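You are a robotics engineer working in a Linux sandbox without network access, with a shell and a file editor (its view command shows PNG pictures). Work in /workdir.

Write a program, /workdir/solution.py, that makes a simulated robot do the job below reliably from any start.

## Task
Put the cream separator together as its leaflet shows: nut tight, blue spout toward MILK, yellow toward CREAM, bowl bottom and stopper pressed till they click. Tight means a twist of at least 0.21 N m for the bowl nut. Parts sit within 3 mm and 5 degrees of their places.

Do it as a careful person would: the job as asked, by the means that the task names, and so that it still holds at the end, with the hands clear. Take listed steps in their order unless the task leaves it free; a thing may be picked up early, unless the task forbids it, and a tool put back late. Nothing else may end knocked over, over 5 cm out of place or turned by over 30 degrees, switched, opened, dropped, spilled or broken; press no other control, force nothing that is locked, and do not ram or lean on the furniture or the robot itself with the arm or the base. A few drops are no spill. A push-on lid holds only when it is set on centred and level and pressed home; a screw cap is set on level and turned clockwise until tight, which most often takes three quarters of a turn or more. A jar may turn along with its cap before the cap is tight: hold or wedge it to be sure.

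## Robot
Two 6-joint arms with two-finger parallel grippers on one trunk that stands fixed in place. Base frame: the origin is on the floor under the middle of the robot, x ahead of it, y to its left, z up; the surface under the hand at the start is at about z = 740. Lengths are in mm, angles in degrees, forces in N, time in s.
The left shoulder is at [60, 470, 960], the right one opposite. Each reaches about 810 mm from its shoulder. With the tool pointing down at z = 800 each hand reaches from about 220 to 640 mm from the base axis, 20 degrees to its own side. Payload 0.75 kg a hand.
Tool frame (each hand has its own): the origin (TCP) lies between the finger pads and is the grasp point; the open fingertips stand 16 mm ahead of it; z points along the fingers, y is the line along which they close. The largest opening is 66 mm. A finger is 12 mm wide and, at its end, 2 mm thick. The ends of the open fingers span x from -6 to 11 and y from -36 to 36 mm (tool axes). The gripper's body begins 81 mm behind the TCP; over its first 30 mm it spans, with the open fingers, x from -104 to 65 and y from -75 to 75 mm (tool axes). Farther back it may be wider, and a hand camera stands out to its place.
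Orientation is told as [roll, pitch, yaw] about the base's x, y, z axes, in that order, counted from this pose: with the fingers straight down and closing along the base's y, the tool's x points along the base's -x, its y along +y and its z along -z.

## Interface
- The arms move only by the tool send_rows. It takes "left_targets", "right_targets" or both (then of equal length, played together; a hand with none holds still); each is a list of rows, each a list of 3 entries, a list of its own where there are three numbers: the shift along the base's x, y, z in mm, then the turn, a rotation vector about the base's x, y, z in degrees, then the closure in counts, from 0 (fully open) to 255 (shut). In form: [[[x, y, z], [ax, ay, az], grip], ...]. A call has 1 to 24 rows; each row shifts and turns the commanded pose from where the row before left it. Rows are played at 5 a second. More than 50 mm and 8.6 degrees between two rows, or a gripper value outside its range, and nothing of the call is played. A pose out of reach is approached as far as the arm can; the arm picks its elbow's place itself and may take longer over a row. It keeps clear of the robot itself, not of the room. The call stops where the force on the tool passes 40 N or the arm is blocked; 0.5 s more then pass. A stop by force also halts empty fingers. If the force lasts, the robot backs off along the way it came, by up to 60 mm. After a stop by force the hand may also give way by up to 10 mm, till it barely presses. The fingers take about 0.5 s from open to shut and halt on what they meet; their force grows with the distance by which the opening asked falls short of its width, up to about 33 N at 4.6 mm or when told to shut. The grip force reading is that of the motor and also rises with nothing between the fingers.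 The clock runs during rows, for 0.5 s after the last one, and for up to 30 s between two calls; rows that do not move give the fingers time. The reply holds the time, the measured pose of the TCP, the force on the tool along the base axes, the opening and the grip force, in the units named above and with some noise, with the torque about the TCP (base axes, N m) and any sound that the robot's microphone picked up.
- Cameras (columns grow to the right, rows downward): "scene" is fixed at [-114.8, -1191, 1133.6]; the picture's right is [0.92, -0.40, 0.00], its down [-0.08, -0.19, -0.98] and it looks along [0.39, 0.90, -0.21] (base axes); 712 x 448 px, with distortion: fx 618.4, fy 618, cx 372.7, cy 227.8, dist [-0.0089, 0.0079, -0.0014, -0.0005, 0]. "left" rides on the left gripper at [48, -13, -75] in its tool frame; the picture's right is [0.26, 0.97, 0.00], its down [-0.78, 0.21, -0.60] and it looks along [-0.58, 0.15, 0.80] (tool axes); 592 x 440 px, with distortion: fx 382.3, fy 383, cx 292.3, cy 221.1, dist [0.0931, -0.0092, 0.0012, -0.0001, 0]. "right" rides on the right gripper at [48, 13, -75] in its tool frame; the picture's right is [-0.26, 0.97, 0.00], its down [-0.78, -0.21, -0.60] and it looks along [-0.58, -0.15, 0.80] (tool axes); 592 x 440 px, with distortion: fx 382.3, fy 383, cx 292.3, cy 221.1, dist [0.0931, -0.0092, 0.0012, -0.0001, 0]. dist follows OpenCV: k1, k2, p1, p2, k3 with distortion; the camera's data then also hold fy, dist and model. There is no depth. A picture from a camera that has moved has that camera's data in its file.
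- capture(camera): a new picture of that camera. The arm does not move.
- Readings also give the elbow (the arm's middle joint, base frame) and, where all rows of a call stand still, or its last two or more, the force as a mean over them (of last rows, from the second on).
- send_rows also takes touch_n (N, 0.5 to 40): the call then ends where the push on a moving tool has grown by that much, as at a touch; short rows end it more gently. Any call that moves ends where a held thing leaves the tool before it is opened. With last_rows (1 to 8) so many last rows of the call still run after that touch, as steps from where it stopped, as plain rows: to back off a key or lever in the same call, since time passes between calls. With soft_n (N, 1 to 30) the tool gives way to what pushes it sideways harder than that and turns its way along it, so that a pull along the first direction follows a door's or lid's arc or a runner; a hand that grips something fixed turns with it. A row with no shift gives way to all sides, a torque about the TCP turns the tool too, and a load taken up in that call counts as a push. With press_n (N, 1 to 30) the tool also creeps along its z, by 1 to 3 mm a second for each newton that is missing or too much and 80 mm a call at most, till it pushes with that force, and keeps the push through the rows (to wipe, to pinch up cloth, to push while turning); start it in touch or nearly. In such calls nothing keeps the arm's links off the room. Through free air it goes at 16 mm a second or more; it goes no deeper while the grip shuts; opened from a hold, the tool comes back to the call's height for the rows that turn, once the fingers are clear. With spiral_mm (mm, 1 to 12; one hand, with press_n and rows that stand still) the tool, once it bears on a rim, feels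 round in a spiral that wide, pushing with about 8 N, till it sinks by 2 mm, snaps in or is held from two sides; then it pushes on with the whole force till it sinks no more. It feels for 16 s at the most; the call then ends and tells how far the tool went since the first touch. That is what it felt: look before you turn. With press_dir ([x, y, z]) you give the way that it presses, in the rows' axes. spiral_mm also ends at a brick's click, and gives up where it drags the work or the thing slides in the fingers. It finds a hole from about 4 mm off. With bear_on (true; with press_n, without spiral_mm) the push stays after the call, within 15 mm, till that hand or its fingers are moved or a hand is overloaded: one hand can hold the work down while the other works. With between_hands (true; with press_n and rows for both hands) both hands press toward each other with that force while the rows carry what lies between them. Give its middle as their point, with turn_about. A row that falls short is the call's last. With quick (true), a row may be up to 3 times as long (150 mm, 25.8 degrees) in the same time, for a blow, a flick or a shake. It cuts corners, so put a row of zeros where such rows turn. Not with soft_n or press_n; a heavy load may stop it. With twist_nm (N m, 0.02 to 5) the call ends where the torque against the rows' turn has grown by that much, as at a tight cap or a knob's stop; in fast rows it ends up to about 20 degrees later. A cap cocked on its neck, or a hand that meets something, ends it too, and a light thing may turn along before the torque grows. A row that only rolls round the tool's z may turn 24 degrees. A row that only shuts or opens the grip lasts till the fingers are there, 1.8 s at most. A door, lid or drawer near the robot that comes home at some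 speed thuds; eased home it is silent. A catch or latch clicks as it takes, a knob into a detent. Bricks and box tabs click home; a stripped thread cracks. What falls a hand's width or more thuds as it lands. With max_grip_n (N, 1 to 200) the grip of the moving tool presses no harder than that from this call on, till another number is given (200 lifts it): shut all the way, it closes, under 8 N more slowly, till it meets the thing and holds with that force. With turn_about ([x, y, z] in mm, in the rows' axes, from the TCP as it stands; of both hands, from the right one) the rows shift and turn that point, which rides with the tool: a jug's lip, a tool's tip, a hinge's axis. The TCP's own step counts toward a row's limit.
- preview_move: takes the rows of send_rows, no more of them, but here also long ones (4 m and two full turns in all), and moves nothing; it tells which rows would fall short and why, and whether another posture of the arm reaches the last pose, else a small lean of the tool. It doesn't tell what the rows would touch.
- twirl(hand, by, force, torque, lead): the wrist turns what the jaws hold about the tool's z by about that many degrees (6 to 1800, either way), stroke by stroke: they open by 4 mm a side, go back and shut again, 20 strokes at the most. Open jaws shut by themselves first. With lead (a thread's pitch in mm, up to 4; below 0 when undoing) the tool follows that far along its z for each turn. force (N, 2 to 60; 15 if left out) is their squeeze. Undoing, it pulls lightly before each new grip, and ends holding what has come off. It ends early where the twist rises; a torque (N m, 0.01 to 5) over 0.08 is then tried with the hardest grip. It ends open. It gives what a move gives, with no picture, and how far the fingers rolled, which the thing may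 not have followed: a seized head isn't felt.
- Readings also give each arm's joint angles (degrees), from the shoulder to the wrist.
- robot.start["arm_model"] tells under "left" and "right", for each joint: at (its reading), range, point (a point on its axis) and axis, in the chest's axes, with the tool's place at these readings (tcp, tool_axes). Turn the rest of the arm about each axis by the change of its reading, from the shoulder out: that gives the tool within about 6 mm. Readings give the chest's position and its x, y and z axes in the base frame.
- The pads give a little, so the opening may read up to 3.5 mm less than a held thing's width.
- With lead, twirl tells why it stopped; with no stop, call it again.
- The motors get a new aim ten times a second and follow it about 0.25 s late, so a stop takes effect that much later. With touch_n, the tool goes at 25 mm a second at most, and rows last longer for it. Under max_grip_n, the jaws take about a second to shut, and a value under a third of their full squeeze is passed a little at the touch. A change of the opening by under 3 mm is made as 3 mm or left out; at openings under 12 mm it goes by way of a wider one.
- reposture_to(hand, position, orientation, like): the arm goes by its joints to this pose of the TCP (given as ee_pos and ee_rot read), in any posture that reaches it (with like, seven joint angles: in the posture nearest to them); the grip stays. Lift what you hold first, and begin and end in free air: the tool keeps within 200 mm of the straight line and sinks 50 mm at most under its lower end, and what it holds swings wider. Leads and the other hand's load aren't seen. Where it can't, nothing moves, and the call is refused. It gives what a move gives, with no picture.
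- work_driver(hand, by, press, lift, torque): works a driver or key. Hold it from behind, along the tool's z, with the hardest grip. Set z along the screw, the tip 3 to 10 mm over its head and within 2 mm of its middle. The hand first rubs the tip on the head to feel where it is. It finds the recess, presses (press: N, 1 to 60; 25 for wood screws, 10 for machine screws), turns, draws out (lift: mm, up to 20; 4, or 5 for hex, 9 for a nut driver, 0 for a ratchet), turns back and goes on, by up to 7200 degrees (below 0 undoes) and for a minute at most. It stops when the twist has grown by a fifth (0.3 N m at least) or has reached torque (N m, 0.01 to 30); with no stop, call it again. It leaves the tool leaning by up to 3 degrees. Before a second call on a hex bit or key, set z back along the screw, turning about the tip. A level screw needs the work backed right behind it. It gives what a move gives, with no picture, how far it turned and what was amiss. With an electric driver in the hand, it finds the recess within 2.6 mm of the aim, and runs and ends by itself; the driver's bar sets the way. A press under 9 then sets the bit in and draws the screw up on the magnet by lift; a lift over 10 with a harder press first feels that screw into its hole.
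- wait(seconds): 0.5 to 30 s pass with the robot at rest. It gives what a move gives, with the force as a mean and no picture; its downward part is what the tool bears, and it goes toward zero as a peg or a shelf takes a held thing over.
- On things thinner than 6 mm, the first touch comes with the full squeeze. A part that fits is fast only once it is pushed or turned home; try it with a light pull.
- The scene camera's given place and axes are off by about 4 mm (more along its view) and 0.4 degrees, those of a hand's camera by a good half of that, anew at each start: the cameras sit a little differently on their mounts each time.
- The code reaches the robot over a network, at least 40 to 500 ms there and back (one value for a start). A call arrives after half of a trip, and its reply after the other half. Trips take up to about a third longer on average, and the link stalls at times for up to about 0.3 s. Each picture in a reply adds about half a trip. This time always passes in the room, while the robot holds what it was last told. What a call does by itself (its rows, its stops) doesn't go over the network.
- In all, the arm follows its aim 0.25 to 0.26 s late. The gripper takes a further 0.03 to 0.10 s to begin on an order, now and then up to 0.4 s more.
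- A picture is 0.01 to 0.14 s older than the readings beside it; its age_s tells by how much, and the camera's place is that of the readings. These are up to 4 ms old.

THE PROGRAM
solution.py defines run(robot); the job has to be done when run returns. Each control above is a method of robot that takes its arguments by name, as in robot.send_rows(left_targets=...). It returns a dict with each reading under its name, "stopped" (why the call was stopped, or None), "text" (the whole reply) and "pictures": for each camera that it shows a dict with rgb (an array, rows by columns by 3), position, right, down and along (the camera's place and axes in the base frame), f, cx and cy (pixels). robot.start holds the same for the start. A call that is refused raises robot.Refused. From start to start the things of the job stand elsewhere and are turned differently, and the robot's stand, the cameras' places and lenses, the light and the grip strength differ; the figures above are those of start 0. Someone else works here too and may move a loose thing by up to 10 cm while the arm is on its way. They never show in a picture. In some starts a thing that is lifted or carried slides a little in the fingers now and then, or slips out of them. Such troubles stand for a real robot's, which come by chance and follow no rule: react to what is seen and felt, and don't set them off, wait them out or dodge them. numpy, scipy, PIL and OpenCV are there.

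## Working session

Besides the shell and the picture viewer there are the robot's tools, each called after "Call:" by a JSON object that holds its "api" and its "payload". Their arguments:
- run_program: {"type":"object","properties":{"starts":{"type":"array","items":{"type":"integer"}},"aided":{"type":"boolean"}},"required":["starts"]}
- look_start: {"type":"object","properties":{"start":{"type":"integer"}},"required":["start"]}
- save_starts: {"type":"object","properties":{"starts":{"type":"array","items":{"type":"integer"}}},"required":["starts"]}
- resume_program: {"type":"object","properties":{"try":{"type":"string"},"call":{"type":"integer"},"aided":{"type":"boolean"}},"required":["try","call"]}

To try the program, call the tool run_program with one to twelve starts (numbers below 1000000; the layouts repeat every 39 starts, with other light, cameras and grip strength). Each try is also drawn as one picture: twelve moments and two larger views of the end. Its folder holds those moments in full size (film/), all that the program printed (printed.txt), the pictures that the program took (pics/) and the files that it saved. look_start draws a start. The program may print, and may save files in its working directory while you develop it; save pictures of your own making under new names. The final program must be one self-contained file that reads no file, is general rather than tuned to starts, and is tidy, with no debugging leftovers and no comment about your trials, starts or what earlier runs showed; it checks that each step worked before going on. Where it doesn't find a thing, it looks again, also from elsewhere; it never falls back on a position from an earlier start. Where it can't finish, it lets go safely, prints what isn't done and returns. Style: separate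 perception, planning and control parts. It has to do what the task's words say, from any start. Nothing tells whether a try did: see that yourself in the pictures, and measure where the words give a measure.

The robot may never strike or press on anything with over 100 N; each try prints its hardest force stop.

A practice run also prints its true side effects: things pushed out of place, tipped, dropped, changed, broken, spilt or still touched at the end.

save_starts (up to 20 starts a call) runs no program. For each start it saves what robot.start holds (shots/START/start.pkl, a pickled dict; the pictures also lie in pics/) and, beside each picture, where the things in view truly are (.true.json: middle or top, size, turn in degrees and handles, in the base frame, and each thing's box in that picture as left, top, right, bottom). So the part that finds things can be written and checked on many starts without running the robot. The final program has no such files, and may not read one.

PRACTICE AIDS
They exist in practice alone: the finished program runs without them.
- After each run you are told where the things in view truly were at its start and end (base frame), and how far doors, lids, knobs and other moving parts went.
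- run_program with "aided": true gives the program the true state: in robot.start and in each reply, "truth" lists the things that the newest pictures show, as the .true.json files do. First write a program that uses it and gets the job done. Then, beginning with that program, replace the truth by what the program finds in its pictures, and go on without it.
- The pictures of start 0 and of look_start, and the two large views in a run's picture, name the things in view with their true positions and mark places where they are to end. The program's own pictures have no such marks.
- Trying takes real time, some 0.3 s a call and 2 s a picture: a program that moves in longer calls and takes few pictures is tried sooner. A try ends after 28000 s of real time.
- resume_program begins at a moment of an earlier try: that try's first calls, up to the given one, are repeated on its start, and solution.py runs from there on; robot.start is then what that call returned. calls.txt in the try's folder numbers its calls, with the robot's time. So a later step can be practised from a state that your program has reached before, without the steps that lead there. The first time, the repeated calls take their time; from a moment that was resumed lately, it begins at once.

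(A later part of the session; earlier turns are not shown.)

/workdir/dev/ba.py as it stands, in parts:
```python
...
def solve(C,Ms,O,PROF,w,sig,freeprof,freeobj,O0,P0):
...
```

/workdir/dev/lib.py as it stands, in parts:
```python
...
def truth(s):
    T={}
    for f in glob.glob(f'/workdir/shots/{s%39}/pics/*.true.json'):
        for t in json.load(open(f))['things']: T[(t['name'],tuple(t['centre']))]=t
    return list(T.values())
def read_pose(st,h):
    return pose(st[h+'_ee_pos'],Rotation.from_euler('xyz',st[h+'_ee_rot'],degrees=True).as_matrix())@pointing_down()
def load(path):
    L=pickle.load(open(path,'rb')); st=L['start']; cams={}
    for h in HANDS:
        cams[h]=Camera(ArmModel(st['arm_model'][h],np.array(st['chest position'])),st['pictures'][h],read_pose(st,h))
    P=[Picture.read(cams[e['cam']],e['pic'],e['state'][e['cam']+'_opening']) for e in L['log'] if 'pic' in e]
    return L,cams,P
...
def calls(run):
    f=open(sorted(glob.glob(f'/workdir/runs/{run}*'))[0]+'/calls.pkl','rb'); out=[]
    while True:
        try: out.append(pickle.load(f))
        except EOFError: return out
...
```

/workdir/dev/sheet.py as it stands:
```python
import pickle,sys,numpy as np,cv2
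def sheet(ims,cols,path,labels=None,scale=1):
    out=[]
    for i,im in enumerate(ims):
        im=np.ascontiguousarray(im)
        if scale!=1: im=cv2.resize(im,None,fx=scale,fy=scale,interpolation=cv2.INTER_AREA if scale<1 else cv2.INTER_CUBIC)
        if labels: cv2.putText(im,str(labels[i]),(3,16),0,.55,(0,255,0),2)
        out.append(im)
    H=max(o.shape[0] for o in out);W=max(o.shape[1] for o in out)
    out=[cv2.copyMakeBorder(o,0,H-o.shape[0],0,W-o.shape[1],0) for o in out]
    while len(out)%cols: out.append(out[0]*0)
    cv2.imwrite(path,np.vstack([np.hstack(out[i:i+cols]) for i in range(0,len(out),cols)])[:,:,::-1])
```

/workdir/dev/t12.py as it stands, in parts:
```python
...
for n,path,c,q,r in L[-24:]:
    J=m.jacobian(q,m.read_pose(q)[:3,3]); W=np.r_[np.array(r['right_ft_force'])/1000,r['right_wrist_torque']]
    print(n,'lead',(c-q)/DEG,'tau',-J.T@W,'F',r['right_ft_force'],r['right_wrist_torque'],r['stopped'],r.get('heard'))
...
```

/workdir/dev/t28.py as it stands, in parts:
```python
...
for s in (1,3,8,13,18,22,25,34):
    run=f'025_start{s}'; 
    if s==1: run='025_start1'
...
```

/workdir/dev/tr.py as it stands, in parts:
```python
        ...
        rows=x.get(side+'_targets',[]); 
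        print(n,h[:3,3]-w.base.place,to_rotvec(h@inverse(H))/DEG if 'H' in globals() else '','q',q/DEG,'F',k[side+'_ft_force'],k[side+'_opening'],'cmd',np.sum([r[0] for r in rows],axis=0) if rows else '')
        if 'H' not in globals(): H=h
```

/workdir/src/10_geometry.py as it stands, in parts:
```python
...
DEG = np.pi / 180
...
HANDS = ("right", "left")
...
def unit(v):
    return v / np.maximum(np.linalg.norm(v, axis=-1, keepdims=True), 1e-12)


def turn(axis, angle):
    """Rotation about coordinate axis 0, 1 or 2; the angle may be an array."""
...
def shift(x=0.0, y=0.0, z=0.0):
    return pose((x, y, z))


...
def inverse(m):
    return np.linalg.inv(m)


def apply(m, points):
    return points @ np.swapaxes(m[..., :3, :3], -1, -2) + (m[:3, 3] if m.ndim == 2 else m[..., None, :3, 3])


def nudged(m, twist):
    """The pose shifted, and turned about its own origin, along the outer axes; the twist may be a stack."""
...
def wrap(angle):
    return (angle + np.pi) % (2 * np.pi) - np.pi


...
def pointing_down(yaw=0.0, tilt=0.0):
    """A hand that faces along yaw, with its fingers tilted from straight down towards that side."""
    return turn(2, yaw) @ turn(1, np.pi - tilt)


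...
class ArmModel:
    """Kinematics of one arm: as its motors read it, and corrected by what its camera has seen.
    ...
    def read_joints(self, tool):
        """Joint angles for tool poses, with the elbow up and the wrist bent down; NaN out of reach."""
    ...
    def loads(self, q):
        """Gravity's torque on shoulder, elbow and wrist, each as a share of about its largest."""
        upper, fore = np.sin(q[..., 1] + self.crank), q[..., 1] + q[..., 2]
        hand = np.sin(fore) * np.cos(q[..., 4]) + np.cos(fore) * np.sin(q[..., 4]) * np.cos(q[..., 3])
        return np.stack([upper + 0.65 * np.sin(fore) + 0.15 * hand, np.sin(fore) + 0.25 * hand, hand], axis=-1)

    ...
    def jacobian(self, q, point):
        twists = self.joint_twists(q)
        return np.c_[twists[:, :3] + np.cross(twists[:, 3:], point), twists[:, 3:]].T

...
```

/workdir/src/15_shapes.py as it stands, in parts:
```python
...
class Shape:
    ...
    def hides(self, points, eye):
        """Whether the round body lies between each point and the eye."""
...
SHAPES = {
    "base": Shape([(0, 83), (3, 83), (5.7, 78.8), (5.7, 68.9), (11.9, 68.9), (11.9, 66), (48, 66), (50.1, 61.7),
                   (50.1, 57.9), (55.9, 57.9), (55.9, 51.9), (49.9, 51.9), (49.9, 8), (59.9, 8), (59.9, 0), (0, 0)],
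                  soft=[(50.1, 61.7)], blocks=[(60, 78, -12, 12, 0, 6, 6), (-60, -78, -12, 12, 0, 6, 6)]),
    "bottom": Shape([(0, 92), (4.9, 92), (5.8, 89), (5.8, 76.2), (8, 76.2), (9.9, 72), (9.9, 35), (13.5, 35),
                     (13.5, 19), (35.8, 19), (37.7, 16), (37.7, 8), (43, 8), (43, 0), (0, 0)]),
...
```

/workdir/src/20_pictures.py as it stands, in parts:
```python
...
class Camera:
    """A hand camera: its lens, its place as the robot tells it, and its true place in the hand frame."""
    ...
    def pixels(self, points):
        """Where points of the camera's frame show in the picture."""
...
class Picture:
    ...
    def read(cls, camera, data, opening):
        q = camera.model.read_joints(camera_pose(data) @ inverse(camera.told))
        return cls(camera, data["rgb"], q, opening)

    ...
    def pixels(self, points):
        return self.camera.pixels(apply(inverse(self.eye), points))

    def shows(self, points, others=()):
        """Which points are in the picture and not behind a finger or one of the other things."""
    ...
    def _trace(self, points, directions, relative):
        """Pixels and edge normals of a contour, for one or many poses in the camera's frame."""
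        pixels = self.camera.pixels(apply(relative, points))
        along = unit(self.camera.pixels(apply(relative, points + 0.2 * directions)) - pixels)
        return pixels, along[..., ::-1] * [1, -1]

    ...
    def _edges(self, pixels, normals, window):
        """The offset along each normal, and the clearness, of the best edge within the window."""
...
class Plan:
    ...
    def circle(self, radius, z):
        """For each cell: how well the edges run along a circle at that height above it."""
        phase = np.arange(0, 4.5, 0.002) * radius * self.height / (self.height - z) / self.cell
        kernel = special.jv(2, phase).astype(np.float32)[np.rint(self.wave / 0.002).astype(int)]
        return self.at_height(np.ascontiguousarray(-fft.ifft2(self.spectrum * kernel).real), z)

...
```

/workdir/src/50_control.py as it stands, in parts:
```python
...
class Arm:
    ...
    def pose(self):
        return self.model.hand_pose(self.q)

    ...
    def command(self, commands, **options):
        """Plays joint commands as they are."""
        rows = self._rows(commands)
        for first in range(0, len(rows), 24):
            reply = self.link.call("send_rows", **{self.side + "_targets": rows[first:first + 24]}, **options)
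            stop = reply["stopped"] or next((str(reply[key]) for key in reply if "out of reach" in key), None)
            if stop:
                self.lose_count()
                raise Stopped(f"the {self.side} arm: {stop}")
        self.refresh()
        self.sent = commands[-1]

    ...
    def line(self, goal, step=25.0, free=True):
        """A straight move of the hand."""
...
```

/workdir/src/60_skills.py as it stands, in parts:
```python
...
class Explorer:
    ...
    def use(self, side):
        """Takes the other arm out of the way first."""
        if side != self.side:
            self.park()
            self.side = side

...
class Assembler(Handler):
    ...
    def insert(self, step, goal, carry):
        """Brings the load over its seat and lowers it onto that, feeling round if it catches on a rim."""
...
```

```bash
cd /workdir/dev && export OMP_NUM_THREADS=1 && cat > t29.py <<'EOF'
from lib import *
D=pickle.load(open('/tmp/noz.pkl','rb'))
class P(Picture):
    eye=None; usable=None
def mk(d):
    s,kind,n,at,e,eye,rgb,f,c,dist,us=d
    cam=Camera.__new__(Camera); cam.focal,cam.centre,cam.distortion=f,c,dist
    p=P(cam,rgb,None,None); p.eye=eye; p.usable=us.astype(np.float32); return p
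if __name__=='__main__':
    D.sort(key=lambda d:np.linalg.norm(d[4])*(0.3+unit(d[4])[2])); out=[];lab=[]
    for d in D[:12]:
        p=mk(d); at=d[3]; S=5
        im=cv2.resize(d[6],None,fx=S,fy=S,interpolation=cv2.INTER_CUBIC)
        c=(p.pixels(apply(at,np.array([[78.,0,30]])))[0]*S).astype(int)
        im=np.pad(im,((200,200),(200,200),(0,0))); out.append(im[c[1]:c[1]+400,c[0]:c[0]+400][::-1,::-1]); lab.append(f'{d[0]} {d[2]} {d[4].round()}')
    sheet(out,4,'/workdir/pics/a.png',lab,1)
EOF
python t29.py
```

```text
(no output)
```

View /workdir/pics/a.png

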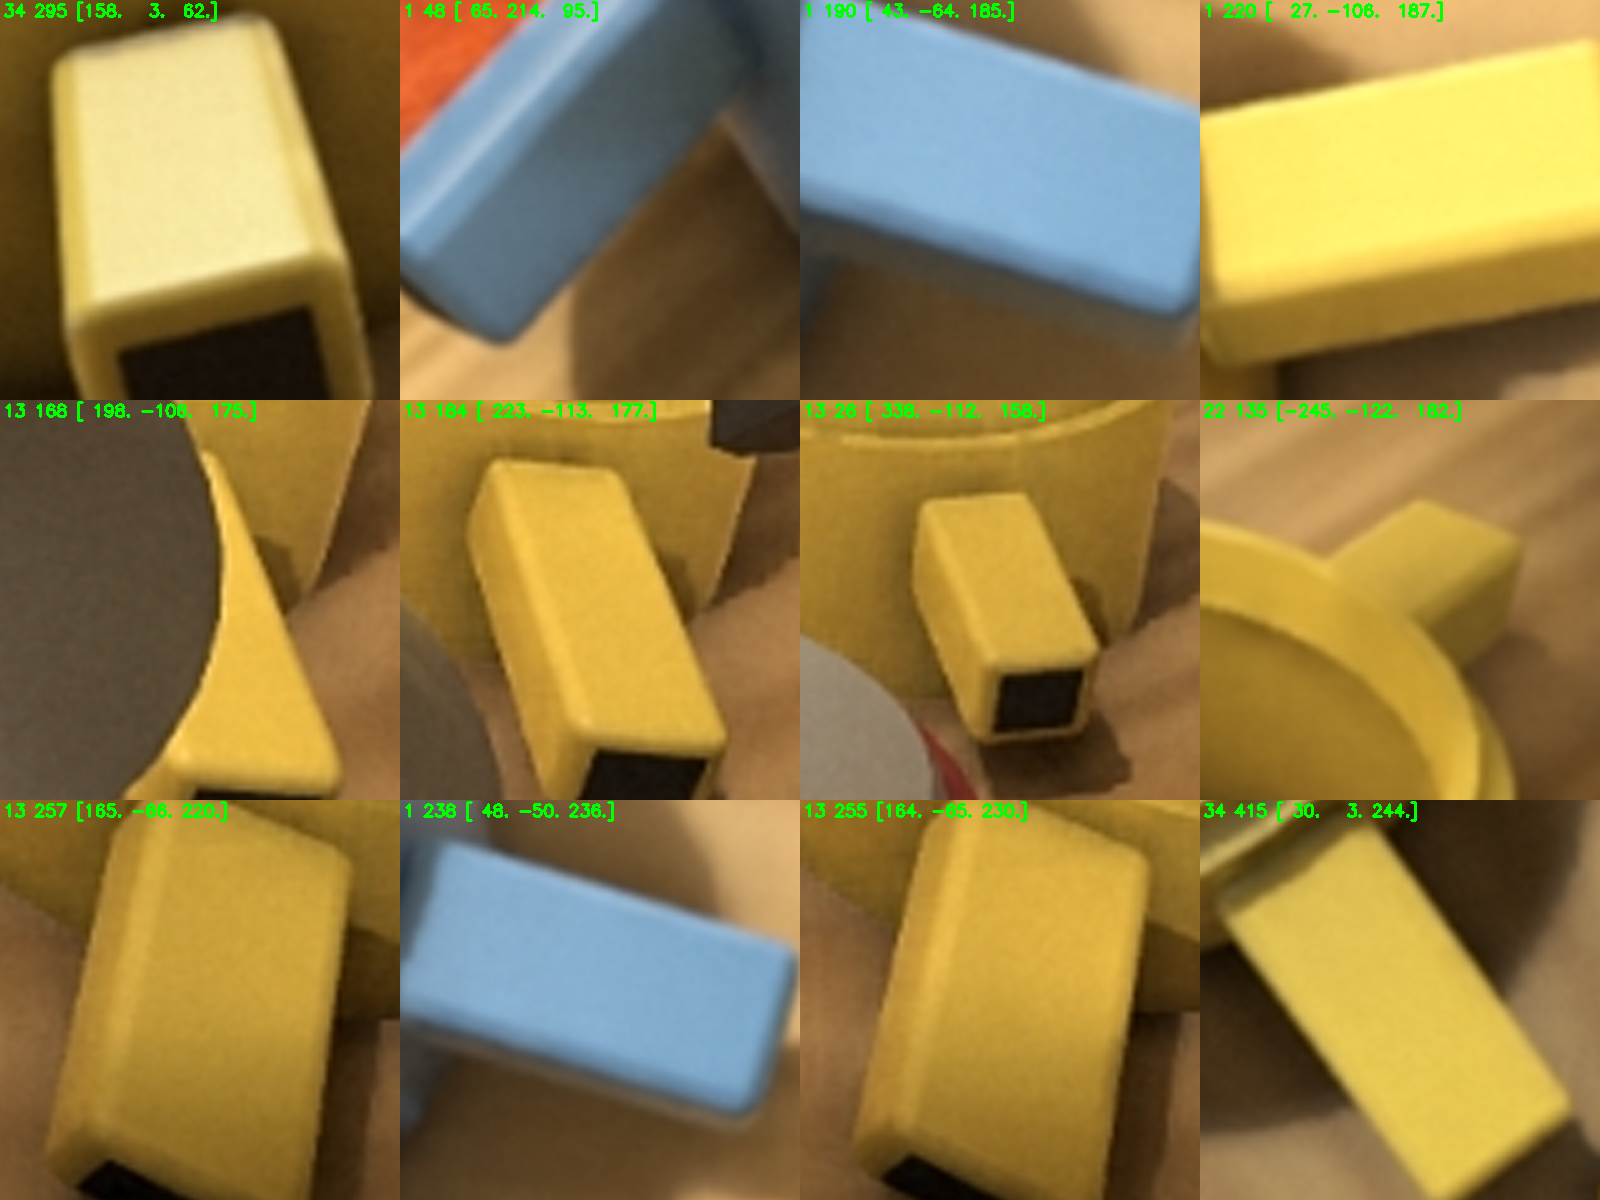

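```bash
cd /workdir/dev && export OMP_NUM_THREADS=1 && cat > t30.py <<'EOF'
from t29 import *
from scipy.optimize import least_squares
TY={}
for d in D:
    if (d[0],d[1]) not in TY:
        t={t['name']:t for t in truth(d[0])}['blue milk spout' if d[1]=='blue' else 'yellow cream spout']
        TY[d[0],d[1]]=t['yaw']+180*(d[1]=='blue')
MILK={1:.75,3:0,8:0,13:.75,18:-.75,22:-.75,25:0,34:0}
def sil(par,H,eye,step=2):
    xe,ze,sl,hw,hh,rho=par
    F=shift(xe,0,H+ze)@turn(1,sl*DEG)
    e=apply(inverse(F),eye); lo=np.array([-45,-hw+rho,-hh+rho]); hi=np.array([-rho,hw-rho,hh-rho]); X=[];Dd=[];K=[]
    for ax in range(3):
        d=np.eye(3)[ax]
        for s in(1,-1):
            n=s*unit(np.cross(d,e-(lo+hi)/2))
            for _ in range(2):
                c=np.where(n>0,hi,lo); n=s*unit(np.cross(d,e-c))
            c=np.where(n>0,hi,lo)+rho*n
            if ax and n[0]<0: continue
            for t in np.linspace(0.05,.95,16 if ax==0 else 7):
                p=c.copy(); p[ax]=lo[ax]+t*(hi[ax]-lo[ax]); X.append(p); Dd.append(d)
    return apply(F,np.array(X)),np.array(Dd)@F[:3,:3].T
PS=[mk(d) for d in D]
for kind,H in(('blue',65),('yellow',53)):
  par=np.array([102,-30,7,10.5,10,2.5])
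  for win in(5,4,3,3,2.5,2.5,2,2):
    obs=[]
    for d,p in zip(D,PS):
        if d[1]!=kind: continue
        at=pose(d[3][:3,3],turn(2,(TY[d[0],d[1]]+0.5*MILK[d[0]])*DEG)); e=apply(inverse(at),p.eye[:3,3])
        X,Dd=sil(par,H,e); ok=p.shows(apply(at,X))&~SHAPES[kind].hides(X,e)
        px,nr=p._trace(X,Dd,inverse(p.eye)@at); off,cl=p._edges(px,nr,win)
        obs.append((p,at,e,px+off[:,None]*nr,nr,cl*ok,len(X)))
    def res(par):
        r=[]
        for p,at,e,tg,nr,wt,n in obs:
            X,_=sil(par,H,e)
            r.append(((p.pixels(apply(at,X))-tg)*nr).sum(1)*np.sqrt(wt) if len(X)==n else np.zeros(n))
        return np.concatenate(r)
    o=least_squares(res,par,loss='cauchy',f_scale=.6,diff_step=1e-3); par=o.x
    print(kind,len(obs),par,np.median(np.abs(o.fun[o.fun!=0])))
EOF
python t30.py
```

```text
blue 18 [102.05 -29.76   8.18  11.04   9.02   2.81] 0.5160360438345148
blue 18 [102.16 -29.76   8.12  11.13   9.14   3.24] 0.5332933497472719
blue 18 [102.2  -29.81   8.21  11.14   9.16   3.32] 0.5194576457000588
blue 18 [102.21 -29.8    8.18  11.14   9.17   3.33] 0.5152864355914024
blue 18 [102.21 -29.8    8.18  11.16   9.19   3.39] 0.5307916404147583
blue 18 [102.21 -29.81   8.19  11.15   9.18   3.35] 0.5268908279401854
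blue 18 [102.22 -29.79   8.16  11.16   9.19   3.38] 0.52469910969756
blue 18 [102.22 -29.8    8.19  11.16   9.17   3.36] 0.5148840248295578
yellow 37 [102.03 -29.8    7.66  11.03   8.95   2.62] 0.4886219276576297
yellow 37 [102.   -29.79   7.73  10.99   8.76   2.26] 0.4721536986943569
yellow 37 [101.98 -29.79   7.78  10.99   8.75   2.25] 0.4662976917597905
yellow 37 [101.97 -29.78   7.75  10.99   8.73   2.21] 0.46107785652943933
yellow 37 [102.   -29.79   7.78  11.     8.75   2.27] 0.45493016876831943
yellow 37 [102.02 -29.79   7.77  11.01   8.76   2.34] 0.4569776008624544
yellow 37 [102.02 -29.78   7.75  11.01   8.73   2.3 ] 0.4539617342179406
yellow 37 [102.   -29.78   7.75  11.     8.72   2.25] 0.4520892735365096
```

```bash
cd /workdir
for s in 22 34; do awk '/==== milk/,/==== stop/' runs/025_start$s/notes.txt | grep -vE "before|plan" | cut -c1-150; done
```

```text
[706] ==== milk can 
[715] at grip miss=[-1.23 -0.6  -0.76  0.05  0.29  0.  ]
[716] closed miss=[-1.84 -1.57 -0.94 -0.15  0.39  0.21] opening=21.10 width=22 f=[ 0.6 -1.   3.2]
[718] held scores=[0.68 0.65] moved=[-0.41 -1.61  0.4   0.08 -0.33 -0.  ]
[720] held scores=[0.78 0.75] moved=[-0.03 -0.02  0.13  0.03 -0.13  0.  ]
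[721] down z=208.00 miss=[-0.43  0.05 -2.65 -0.03 -0.05  0.06] f=[ 0.9  1.  -0.7]
[722] held scores=[0.76 0.73] moved=[-0.    0.   -0.    0.01  0.01 -0.  ]
[723] entry miss=[ 0.13 -0.02 -0.27  0.06  0.02  0.07] f=[ 1.2  0.5 -0.1]
[724] in miss=[ 0.17 -1.15 -3.08 -0.08  0.17  0.13] f=[0.7 0.8 0.1]
[725] in miss=[ 1.45  0.11  1.34  0.18 -0.14  0.17] f=[ 1.1  0.7 11.7]
[726] in miss=[ 1.49  0.45  1.25  0.25 -0.21  0.18] f=[4.1 3.  3. ]
[727] in miss=[ 1.54  0.49  1.25  0.31 -0.29  0.19] f=[4.1 3.4 1.9]
[734] seated support=0.78 share=0.51 off=[ 2.12  2.11  0.93  0.37 -0.18  0.  ]
[734] misfit share=0.80 off=[ 1.57  1.83  0.93  0.37 -0.18 -0.28]
[734] TROUBLE why=the part stands askew in its seat
[736] seated support=0.78 share=0.52 off=[ 2.03  2.06  0.61  0.39 -0.15  0.  ]
[745] at grip miss=[-0.43 -0.69  0.8  -0.17  0.03  0.47]
[746] closed miss=[-0.58 -0.57  1.27 -0.04  0.18  0.37] opening=20.30 width=22 f=[-2.  -1.7  0.9]
[748] held scores=[0.8  0.77] moved=[-0.69 -0.66  0.62 -0.02  0.29  0.  ]
[750] held scores=[0.76 0.73] moved=[-0.01  0.01 -0.01  0.03  0.03 -0.  ]
[751] down z=208.00 miss=[ 1.04  0.31  1.36  0.03 -0.13 -0.14] f=[ 3.5  3.4 -1.6]
[752] held scores=[0.76 0.73] moved=[-0.  0. -0. -0. -0. -0.]
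[756] entry miss=[-0.19 -0.1  -0.76 -0.12  0.17  0.4 ] f=[ 0.1 -0.7 -4.6]
[757] in miss=[ 0.37  0.08 -2.04  0.08 -0.06  0.27] f=[ 4.4  4.8 -0.9]
[758] in miss=[ 0.27  0.38  1.35  0.51 -0.24 -0.17] f=[ 0.6  0.8 10.4]
[759] in miss=[ 0.22  0.26  1.35  0.31 -0.16 -0.18] f=[-4.7 -4.5  3.1]
[760] in miss=[ 0.22  0.26  1.35  0.31 -0.16 -0.18] f=[-3.8 -5.2  2.4]
[767] seated support=0.78 share=0.50 off=[ 0.7   2.17  0.92  0.37 -0.19  0.  ]
[767] misfit share=0.62 off=[ 0.17  1.85  0.92  0.37 -0.18 -0.47]
[767] checkpoint step13 call=767 t=1495.85
[767] ==== stopper 
[1398] ==== milk can 
[1408] at grip miss=[-0.4  -0.06 -0.98 -0.16  0.09  0.07]
[1409] closed miss=[-0.4  -0.06 -0.98 -0.16  0.09  0.07] opening=21.60 width=22 f=[-5.6 -0.2  0.9]
[1411] held scores=[0.74 0.71] moved=[ 0.04 -0.13  0.55  0.03  0.14  0.  ]
[1413] held scores=[0.77 0.74] moved=[-0.04  0.03  0.11  0.09 -0.12  0.  ]
[1414] down z=208.00 miss=[-1.46 -0.11  1.33 -0.14  0.01 -0.09] f=[ 0.3 -0.5  0. ]
[1415] held scores=[0.77 0.74] moved=[-0.    0.   -0.    0.   -0.01  0.  ]
[1416] entry miss=[-0.43  0.51 -0.49 -0.14  0.01 -0.12] f=[ 0.5 -0.9  0.5]
[1417] in miss=[ 0.03  0.48 -2.3  -0.15  0.   -0.16] f=[ 1.  -0.4 -0.2]
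[1418] in miss=[ 2.02  1.99  1.31  0.43 -0.57 -0.1 ] f=[-0.6 -0.2  8.3]
[1419] in miss=[ 1.84  1.92  1.42  0.52 -0.38  0.13] f=[-0.6  0.2  5.1]
[1420] in miss=[ 1.74  1.82  1.32  0.51 -0.38  0.23] f=[3.1 2.5 7.6]
[1427] seated support=0.77 share=0.54 off=[ 3.33  1.66  1.    0.1  -0.06  0.  ]
[1427] misfit share=1.25 off=[ 2.76  2.52  1.    0.1  -0.06 -1.44]
[1427] TROUBLE why=the part stands askew in its seat
[1429] seated support=0.77 share=0.54 off=[ 3.2   1.77  1.01  0.06 -0.09  0.  ]
[1437] at grip miss=[-0.2   0.58 -0.64  0.04  0.21 -0.01]
[1438] closed miss=[-0.    0.48 -1.13  0.11  0.26  0.19] opening=21.30 width=22 f=[-2.8 -0.9  0.8]
[1440] held scores=[0.79 0.76] moved=[-0.71 -0.05  0.51  0.23 -0.01 -0.  ]
[1442] held scores=[0.8  0.77] moved=[-0.01 -0.01  0.01 -0.01  0.01  0.  ]
[1443] down z=208.00 miss=[ 0.39 -0.65  0.08 -0.09 -0.02  0.01] f=[ 5.2  4.1 -2.2]
[1444] held scores=[0.77 0.74] moved=[ 0.   -0.   -0.01  0.01 -0.01  0.  ]
[1445] entry miss=[-0.54  0.26  0.7   0.08  0.08  0.3 ] f=[ 5.5  4.4 -0.8]
[1446] in miss=[-0.22  0.28 -0.11 -0.01 -0.11  0.05] f=[ 1.6  1.4 -0.4]
[1447] in miss=[-0.45 -0.2   1.5   0.13 -0.13  0.11] f=[0.6 0.4 5.5]
[1448] in miss=[ 0.51  0.43  1.81  0.21 -0.07  0.02] f=[-4.1 -3.3  0.5]
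[1449] in miss=[ 1.01  0.6   1.73  0.33 -0.22  0.01] f=[1.2 1.8 9.5]
[1456] seated support=0.81 share=0.55 off=[ 1.19  0.48  0.91  0.13 -0.09  0.  ]
[1456] misfit share=0.42 off=[ 0.53  1.14  0.91  0.13 -0.08 -1.24]
[1456] checkpoint step13 call=1456 t=2856.98
[1456] ==== stopper 
```

```bash
cd /workdir/dev && export OMP_NUM_THREADS=1 && cat > sv1.py <<'EOF'
from lib import *
import gc
out={}
for s in (1,3,8,13,18,22,25,34):
    run=f'025_start{s}'; st=pickle.load(open(f'/workdir/shots/{s}/start.pkl','rb'))
    C=[(n,c,x,{k:v for k,v in r.items() if k not in('pic','state')}) for n,c,x,r in calls(run)]; gc.collect()
    txt=open(glob.glob(f'/workdir/runs/{run}')[0]+'/notes.txt').read().split('\n')
    stepat=[(int(l[1:l.index(']')]),l.split('==== ')[1].strip()) for l in txt if '====' in l]
    for side in HANDS:
        m=ArmModel(st['arm_model'][side],np.array(st['chest position']))
        cur=pose(st[side+'_ee_pos'],pointing_down()); seg=0; L=[]; last=read_pose(st,side); t=0; op=66
        for n,c,x,r in C:
            if side+'_ee_pos' not in r: continue
            rows=x.get(side+'_targets',[]); P=[cur]
            for sh,rv,g in rows: cur=nudged(cur,np.r_[sh,np.array(rv)*DEG]); P.append(cur)
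            now=read_pose(r,side)
            if r.get('stopped'):
                if rows: seg+=1; cur=now
            else: L.append(dict(n=n,seg=seg,cmd=np.array(P),q0=m.read_joints(last),q1=m.read_joints(now),dt=r['time_s']-t,op=r[side+'_opening'],grip=rows[-1][2] if rows else -1,F=np.array(r[side+'_ft_force']),T=np.array(r[side+'_wrist_torque']),step=([b for a,b in stepat if a<n] or ['survey'])[-1],op0=op))
            last=now; t=r['time_s']; op=r[side+'_opening']
        out[s,side]=(st['arm_model'][side],np.array(st['chest position']),L)
pickle.dump(out,open('/tmp/sv.pkl','wb'))
for k,v in out.items(): print(k,len(v[2]),sum(len(e['cmd'])>1 for e in v[2]),v[2][-1]['seg'])
EOF
python sv1.py; cd ..; python - <<'EOF'
import sys; sys.path.insert(0,'dev')
from lib import *
for n,c,x,r in calls('025_start22'):
    if n in(100,101,102) or r.get('stopped'): print(n,r.get('text','')[:1500] if r.get('stopped') or n==101 else '')
EOF
```

```text
(1, 'right') 273 177 0
(1, 'left') 273 96 0
(3, 'right') 1945 1444 7
(3, 'left') 1945 137 0
(8, 'right') 381 294 0
(8, 'left') 381 87 1
(13, 'right') 934 32 0
(13, 'left') 934 754 4
(18, 'right') 907 735 3
(18, 'left') 907 108 0
(22, 'right') 671 494 1
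(22, 'left') 671 169 0
(25, 'right') 2496 1923 44
(25, 'left') 2496 65 0
(34, 'right') 1302 1039 4
(34, 'left') 1302 91 0
100 
101 time_s: 161.2
left_ee_pos: [305.7, 542.2, 988.7]
left_ee_rot: [2.5, -0.3, 11.8]
left_ft_force: [0.9, -0.5, -0.7]
left_wrist_torque: [0.03, 0.02, 0.0]
left_opening: 65.9
left_grasp_force: 0.0
left_joint angles: [-14.4, -18.0, 0.0, 122.5, -2.5, 75.0, -2.1]
left_elbow: [25.0, 460.9, 1263.9]
right_ee_pos: [460.0, -112.2, 844.4]
right_ee_rot: [2.9, 0.8, 74.8]
right_ft_force: [-2.2, -2.6, -0.1]
right_wrist_torque: [-0.01, -0.03, -0.02]
right_opening: 0.0
right_grasp_force: 26.1
right_joint angles: [41.1, 45.7, 0.0, 60.3, 2.0, 76.2, -34.2]
right_elbow: [253.0, -300.8, 1127.0]
right joints allow a turn about the tool's z of: [210.0, -140.0]
chest position: [-0.0, -0.1, 960.0]
chest axes: [[1.0, 0.0, 0.0], [0.0, 1.0, 0.0], [0.0, 0.0, 1.0]]
102 
519 time_s: 764.2
left_ee_pos: [306.9, 543.6, 988.8]
left_ee_rot: [2.6, -0.4, 12.0]
left_ft_force: [0.1, 0.4, 0.0]
left_wrist_torque: [0.02, 0.01, 0.02]
left_opening: 65.9
left_grasp_force: 0.0
left_joint angles: [-14.6, -17.8, 0.0, 122.4, -2.6, 74.9, -1.9]
left_elbow: [25.9, 461.1, 1264.0]
right_ee_pos: [426.4, -104.3, 906.1]
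right_ee_rot: [0.6, 2.2, 14.0]
right_ft_force: [-2.2, -1.3, -0.5]
right_wrist_torque: [0.18, -0.1, -0.33]
right_opening: 30.0
right_grasp_force: 33.2
right_joint angles: [44.3, 37.2, 0.0, 63.8, 1.7, 80.6, 29.9]
right_elbow: [224.0, -310.1, 1163.1]
right joints allow a turn about the tool's z of: [140.0, -200.0]
chest position: [0.1, -0.1, 960.0]
chest axes: [[1.0, 0.0, -0.0001], [0.0, 1.0, -0.0001], [0.0001, 0.0001, 1.0]]
stopped in row 16 (right hand): the torque grew by the amount asked; the commanded pose is now the measured one
```

```bash
cd /workdir/dev && export OMP_NUM_THREADS=1 && cat > sv2.py <<'EOF'
from lib import *
from scipy.optimize import least_squares
out=pickle.load(open('/tmp/sv.pkl','rb')); R=[]
for (s,side),(desc,chest,L) in out.items():
    m=ArmModel(desc,chest)
    for e in L:
        e['c']=m.read_joints(e['cmd']); e['s']=s; e['side']=side
        e['J']=np.linalg.inv(m.jacobian(e['q1'],m.read_pose(e['q1'])[:3,3])); e['load']=m.loads(e['q1'])
        e['held']=e['grip']==255 and e['op']>1.5
        c=e['c']; way=np.zeros(6); run=np.zeros(6)
        for j in range(6):
            d=np.diff(c[:,j]); k=len(d)-1
            while k>=0 and abs(d[k])<.01*DEG: k-=1
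            if k>=0:
                way[j]=np.sign(d[k])
                while k>=0 and d[k]*way[j]>-.01*DEG: run[j]+=abs(d[k]); k-=1
        e['way']=way; e['run']=run; e['lead']=wrap(c[-1]-e['q1']); e['lead0']=wrap(c[0]-e['q0'])
        R.append(e)
        del e['cmd']
segs=sorted({(e['s'],e['side'],e['seg']) for e in R})
G=[e for e in R if len(e['c'])>1 and not e['held'] and not np.isnan(e['c']).any() and e['seg']<=3]
segs=sorted({(e['s'],e['side'],e['seg']) for e in G}); print(len(G),len(segs))
# linear fit
rows=[];y=[];info=[]
NP=6*5
for e in G:
    k=segs.index((e['s'],e['side'],e['seg'])); ld=np.zeros(6); ld[[1,2,4]]=e['load']
    for j in range(6):
        if e['run'][j]>2.5*DEG and e['way'][j]*(e['q1'][j]-e['q0'][j])>1*DEG:
            r=np.zeros(NP+6*len(segs)); r[j*5:j*5+4]=ld[j],e['way'][j],e['way'][j]*abs(ld[j]),e['way'][j]*abs(ld[1])
            if j==1: r[j*5+3]=0; r[j*5+4]=e['load'][1]
            if j==2: r[j*5+4]=e['load'][2]
            r[NP+6*k:NP+6*k+6]=-e['J'][j]/DEG*[1,1,1,DEG,DEG,DEG]
            rows.append(r); y.append(e['lead'][j]/DEG); info.append((j,e['s'],e['side']=='left',e['way'][j]))
A=np.array(rows); y=np.array(y); info=np.array(info,float); w=np.ones(len(y))
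pr=np.r_[np.full(NP,1e-3),np.tile([1e-4]*3+[1e-2]*3,len(segs))]
for it in range(8):
    x=np.linalg.solve(A.T@(w[:,None]*A)+np.diag(pr),A.T@(w*y)); r=y-A@x; w=1/(1+(r/.12)**2)
print('load, band, band*|load|, band*|load1|, cross'); print(x[:NP].reshape(6,5))
for j in range(6):
    k=info[:,0]==j; print(j,k.sum(),'mad',1.48*np.median(abs(r[k])).round(3),'p95',np.percentile(abs(r[k]),95).round(3),' band resid by start/side',np.array([np.median((r*info[:,3])[k&(info[:,1]==s)&(info[:,2]==h)]) for s in (1,3,8,13,18,22,25,34) for h in (0,1)]))
for k,sg in enumerate(segs): print(sg,x[NP+6*k:NP+6*k+6])
for e in R:
    key=(e['s'],e['side'],e['seg'])
    e['ok']=key in segs
    if e['ok']:
        o=e['J']@(x[NP+6*segs.index(key):][:6]*[1,1,1,DEG,DEG,DEG]); e['c']=e['c']+o; e['lead']+=o; e['lead0']+=o
pickle.dump(([e for e in R if e['ok']],x[:NP].reshape(6,5)),open('/tmp/sv2.pkl','wb'))
EOF
python sv2.py
```

```text
2791 33
load, band, band*|load|, band*|load1|, cross
[[ 0.    0.21  0.   -0.05  0.  ]
 [-0.9   0.19  0.53  0.    0.06]
 [-0.5   0.3   0.16  0.01  0.09]
 [ 0.    0.07  0.    0.15  0.  ]
 [-0.1   0.19  0.23 -0.    0.  ]
 [ 0.    0.01  0.    0.1   0.  ]]
0 501 mad 0.14208 p95 0.392  band resid by start/side [ 0.   -0.01 -0.1   0.03 -0.    0.01  0.06  0.03 -0.    0.01 -0.05 -0.02  0.   -0.01  0.03 -0.11]
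1 652 mad 0.21755999999999998 p95 0.51  band resid by start/side [-0.08  0.03  0.07  0.04 -0.04  0.08  0.03 -0.05  0.02 -0.    0.05  0.02 -0.03 -0.04  0.01 -0.  ]
2 668 mad 0.36112 p95 0.969  band resid by start/side [-0.15  0.05 -0.   -0.11 -0.12  0.06  0.19 -0.01  0.06 -0.07  0.15 -0.02  0.07  0.01 -0.01  0.04]
3 355 mad 0.19092 p95 0.67  band resid by start/side [ 0.01 -0.   -0.11 -0.07 -0.02  0.03 -0.09  0.    0.1   0.07 -0.11 -0.08 -0.09  0.01  0.11  0.06]
4 689 mad 0.31376 p95 0.88  band resid by start/side [-0.02 -0.    0.02 -0.06 -0.17  0.09 -0.04 -0.04  0.05 -0.01  0.06  0.02  0.01  0.02 -0.02 -0.03]
5 627 mad 0.19684000000000001 p95 0.646  band resid by start/side [-0.09  0.01  0.04 -0.1  -0.01  0.01  0.11  0.01  0.02 -0.08  0.    0.04  0.03  0.09 -0.01 -0.03]
(1, 'left', 0) [-0.13 -0.68  6.59 -0.15  0.08 -0.07]
(1, 'right', 0) [ 0.39  0.98  7.47  0.28 -0.2   0.09]
(3, 'left', 0) [-0.21 -1.32  8.15 -0.23 -0.27 -0.12]
(3, 'right', 0) [ 1.45  1.25  6.95  0.17 -0.12  0.26]
(3, 'right', 1) [11.73 -5.27 11.14 -0.17  0.99  1.18]
(3, 'right', 2) [ 4.67 -9.2  -2.29  0.6   0.21  0.85]
(3, 'right', 3) [ 6.97 -4.22 -0.72  0.5   0.22  0.68]
(8, 'left', 0) [ 1.48 -0.87  6.13 -0.04 -0.26 -0.06]
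(8, 'left', 1) [ 2.68 -3.61 11.35  0.47 -1.34  0.1 ]
(8, 'right', 0) [ 0.88  1.18 10.12  0.11 -0.1   0.29]
(13, 'left', 0) [ 0.13 -0.32  5.23 -0.05 -0.07 -0.15]
(13, 'left', 1) [ 2.14 -1.41 12.52  0.86 -0.95  0.94]
(13, 'left', 2) [-6.39 -7.94 12.71 -0.86 -1.06  1.03]
(13, 'left', 3) [-3.69 -6.23 12.34 -0.86 -1.56  0.9 ]
(13, 'right', 0) [-0.55  0.19  9.79  0.19 -0.25  0.12]
(18, 'left', 0) [-0.25  0.05  6.21 -0.24 -0.05  0.01]
(18, 'right', 0) [-0.06  0.27  7.95  0.3  -0.05  0.24]
(18, 'right', 1) [ 9.38 -4.66  8.85 -0.16  0.8   0.97]
(18, 'right', 2) [ 2.3  -6.02 10.37 -1.16  0.11  0.4 ]
(18, 'right', 3) [ 0.43  0.4   3.9  -0.55  0.14  0.67]
(22, 'left', 0) [-0.12 -0.63  8.14 -0.22  0.09 -0.24]
(22, 'right', 0) [-0.07  1.16  8.01  0.15 -0.02  0.27]
(22, 'right', 1) [ 2.38  1.74  9.35  0.59 -1.28  2.39]
(25, 'left', 0) [-0.06 -0.39  6.71 -0.21 -0.01 -0.03]
(25, 'right', 0) [ 0.68  0.24  6.6   0.34 -0.07  0.17]
(25, 'right', 1) [ 4.26 -8.92 -1.58  0.43  0.12  0.9 ]
(25, 'right', 2) [ 8.3  -6.19  1.76  0.69  0.08  0.89]
(25, 'right', 3) [ 4.97 -7.96 -1.06  0.51  0.27  0.85]
(34, 'left', 0) [-1.34 -1.37  7.41 -0.22  0.01 -0.17]
(34, 'right', 0) [ 0.5   0.85  6.65  0.43 -0.1   0.11]
(34, 'right', 1) [ 8.95 -5.71 10.54  0.04  0.81  0.87]
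(34, 'right', 2) [ 8.16 -4.55  5.35  0.93 -0.27  0.68]
(34, 'right', 3) [ 2.94  1.46 10.51 -1.05 -0.17  2.82]
```

```bash
cd /workdir/dev && export OMP_NUM_THREADS=1 && cat > sv3.py <<'EOF'
from lib import *
import matplotlib; matplotlib.use('Agg'); import matplotlib.pyplot as plt
R,X=pickle.load(open('/tmp/sv2.pkl','rb'))
fig,ax=plt.subplots(6,3,figsize=(18,13))
for j in range(6):
    E=[e for e in R if e['s']==8 and e['side']=='right' and e['seg']==0 and len(e['c'])>1]
    for w,col in((1,'r'),(-1,'b')):
        k=[e for e in E if e['way'][j]==w and w*(e['q1'][j]-e['q0'][j])>.25*DEG]
        ax[j,0].scatter([e['n'] for e in k],[e['lead'][j]/DEG for e in k],c=col,s=[4+20*e['held'] for e in k])
        k=[e for e in R if e['seg']==0 and e['side']=='right' and len(e['c'])>1 and e['way'][j]==w and w*(e['q1'][j]-e['q0'][j])>.25*DEG and not e['held']]
        ax[j,1].scatter([e['q1'][j]/DEG for e in k],[e['lead'][j]/DEG for e in k],c=col,s=3)
        ax[j,2].scatter([e['load'][{0:0,1:0,2:1,3:2,4:2,5:2}[j]] for e in k],[e['lead'][j]/DEG for e in k],c=col,s=3)
    for a in ax[j]: a.set_ylim(-3 if j in(1,2) else -1.5,1.5); a.grid()
plt.tight_layout(); plt.savefig('/workdir/pics/a.png',dpi=85)
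EOF
python sv3.py
```

```text
Traceback (most recent call last):
  File "/workdir/dev/sv3.py", line 2, in <module>
    import matplotlib; matplotlib.use('Agg'); import matplotlib.pyplot as plt
    ^^^^^^^^^^^^^^^^^
ModuleNotFoundError: No module named 'matplotlib'
```

View /workdir/pics/a.png

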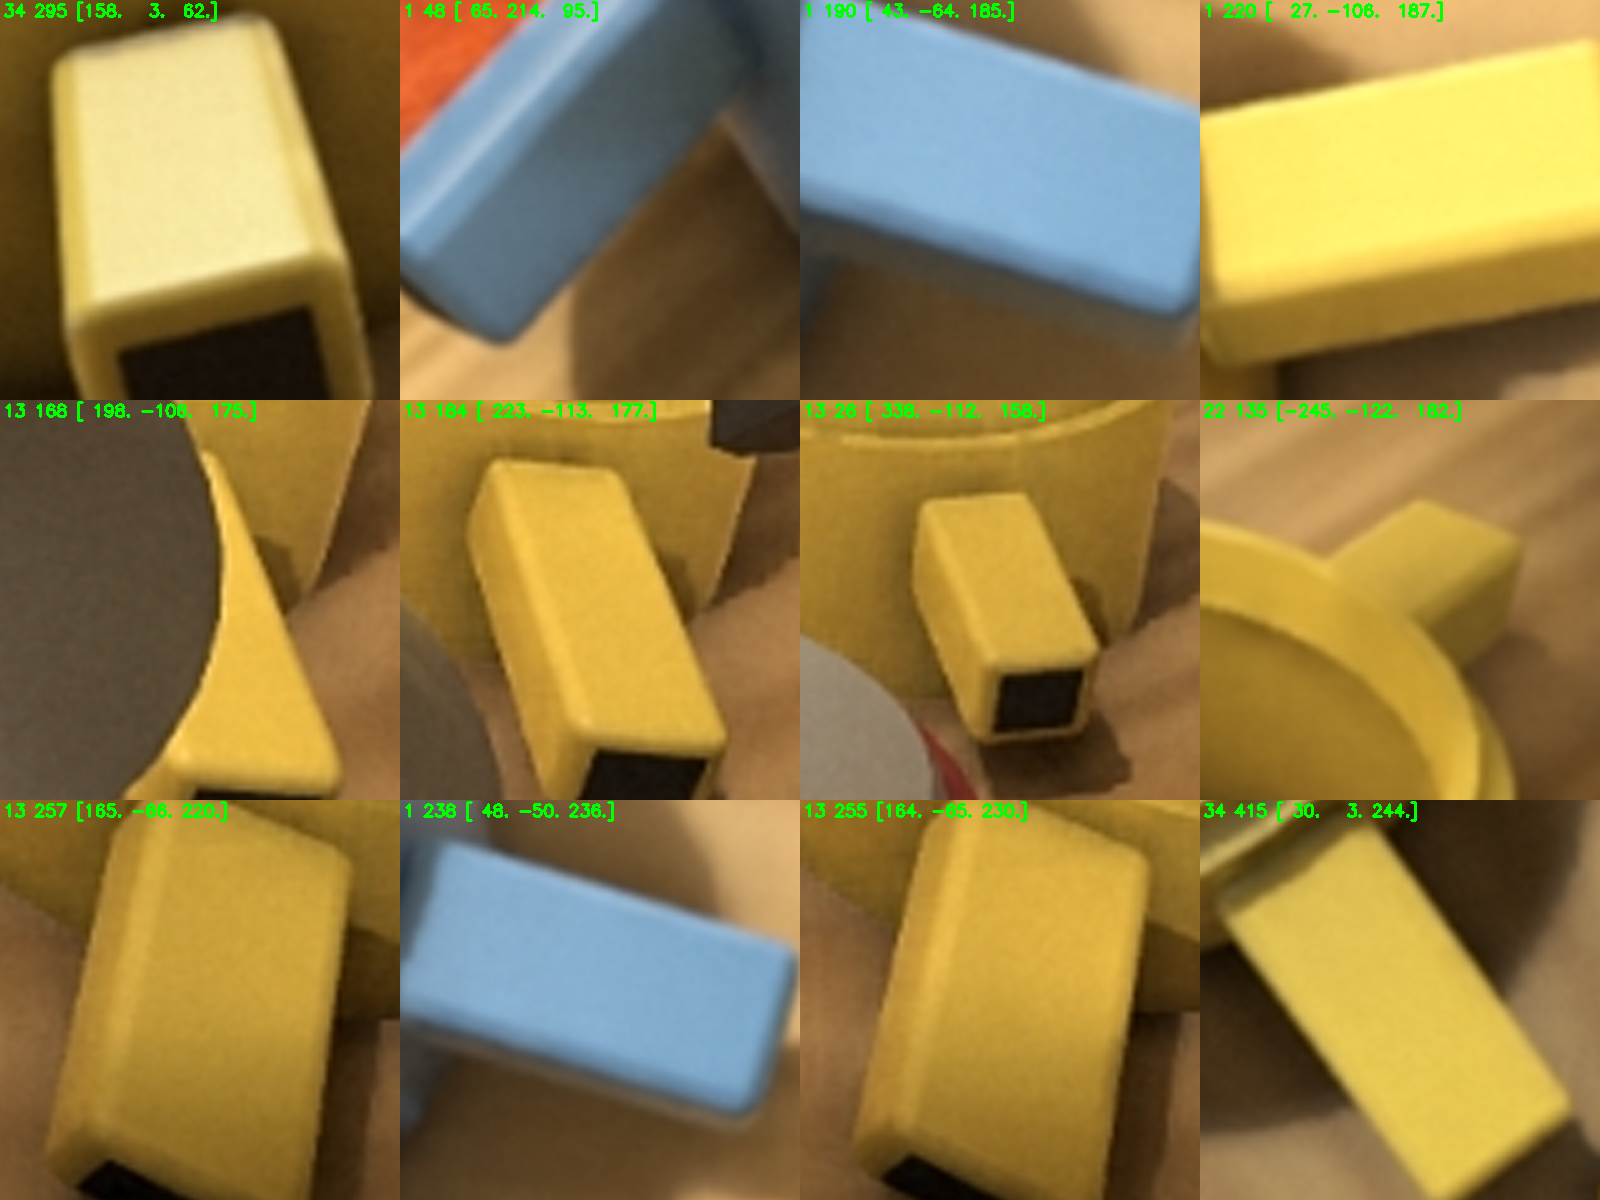

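```bash
cd /workdir/dev && export OMP_NUM_THREADS=1 && cat > plot.py <<'EOF'
import numpy as np, cv2
def panel(series,title='',W=500,H=170,ylim=None,xlim=None):
    im=np.full((H,W,3),255,np.uint8); S=[(np.array(x,float),np.array(y,float),c) for x,y,c in series if len(x)]
    if not S: return im
    X=np.concatenate([s[0] for s in S]); Y=np.concatenate([s[1] for s in S])
    x0,x1=xlim or (np.nanmin(X),np.nanmax(X)+1e-9); y0,y1=ylim or np.nanpercentile(Y,[.5,99.5])
    def tick(a,b):
        s=10**np.floor(np.log10(b-a+1e-9)); s=s/5 if (b-a)/s<2 else s/2 if (b-a)/s<4 else s; return np.arange(np.ceil(a/s),np.floor(b/s)+1)*s
    u=lambda x:(30+(x-x0)/(x1-x0)*(W-40)); v=lambda y:(H-14-(y-y0)/(y1-y0)*(H-20))
    for t in tick(x0,x1): cv2.line(im,(int(u(t)),0),(int(u(t)),H-14),(225,)*3); cv2.putText(im,f'{t:g}',(int(u(t))-8,H-3),0,.32,(0,0,0))
    for t in tick(y0,y1): cv2.line(im,(30,int(v(t))),(W,int(v(t))),(225,)*3); cv2.putText(im,f'{t:.2g}',(0,int(v(t))+3),0,.32,(0,0,0))
    for x,y,c in S:
        for a,b in zip(u(x),v(y)):
            if np.isfinite(a+b): cv2.circle(im,(int(a),int(np.clip(b,-5,H+5))),1,c,-1)
    cv2.putText(im,title,(34,12),0,.4,(0,120,0)); return im
def grid(rows,path='/workdir/pics/a.png'): cv2.imwrite(path,np.vstack([np.hstack(r) for r in rows])[:,:,::-1])
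EOF
cat > sv3.py <<'EOF'
from lib import *
from plot import *
R,X=pickle.load(open('/tmp/sv2.pkl','rb')); rows=[]
for j in range(6):
    S=[[],[],[]]
    for w,col in((1,(255,0,0)),(-1,(0,0,255))):
        k=[e for e in R if e['s']==8 and e['side']=='right' and e['seg']==0 and len(e['c'])>1 and e['way'][j]==w and w*(e['q1'][j]-e['q0'][j])>.25*DEG]
        S[0].append(([e['n'] for e in k],[e['lead'][j]/DEG for e in k],col))
        k=[e for e in R if e['seg']==0 and e['side']=='right' and len(e['c'])>1 and e['way'][j]==w and w*(e['q1'][j]-e['q0'][j])>.25*DEG and not e['held']]
        S[1].append(([e['q1'][j]/DEG for e in k],[e['lead'][j]/DEG for e in k],col))
        S[2].append(([e['load'][{0:0,1:0,2:1,3:2,4:2,5:2}[j]] for e in k],[e['lead'][j]/DEG for e in k],col))
    rows.append([panel(s,f'joint {j} vs '+t) for s,t in zip(S,('call','angle','load'))])
grid(rows)
EOF
python sv3.py
```

```text
(no output)
```

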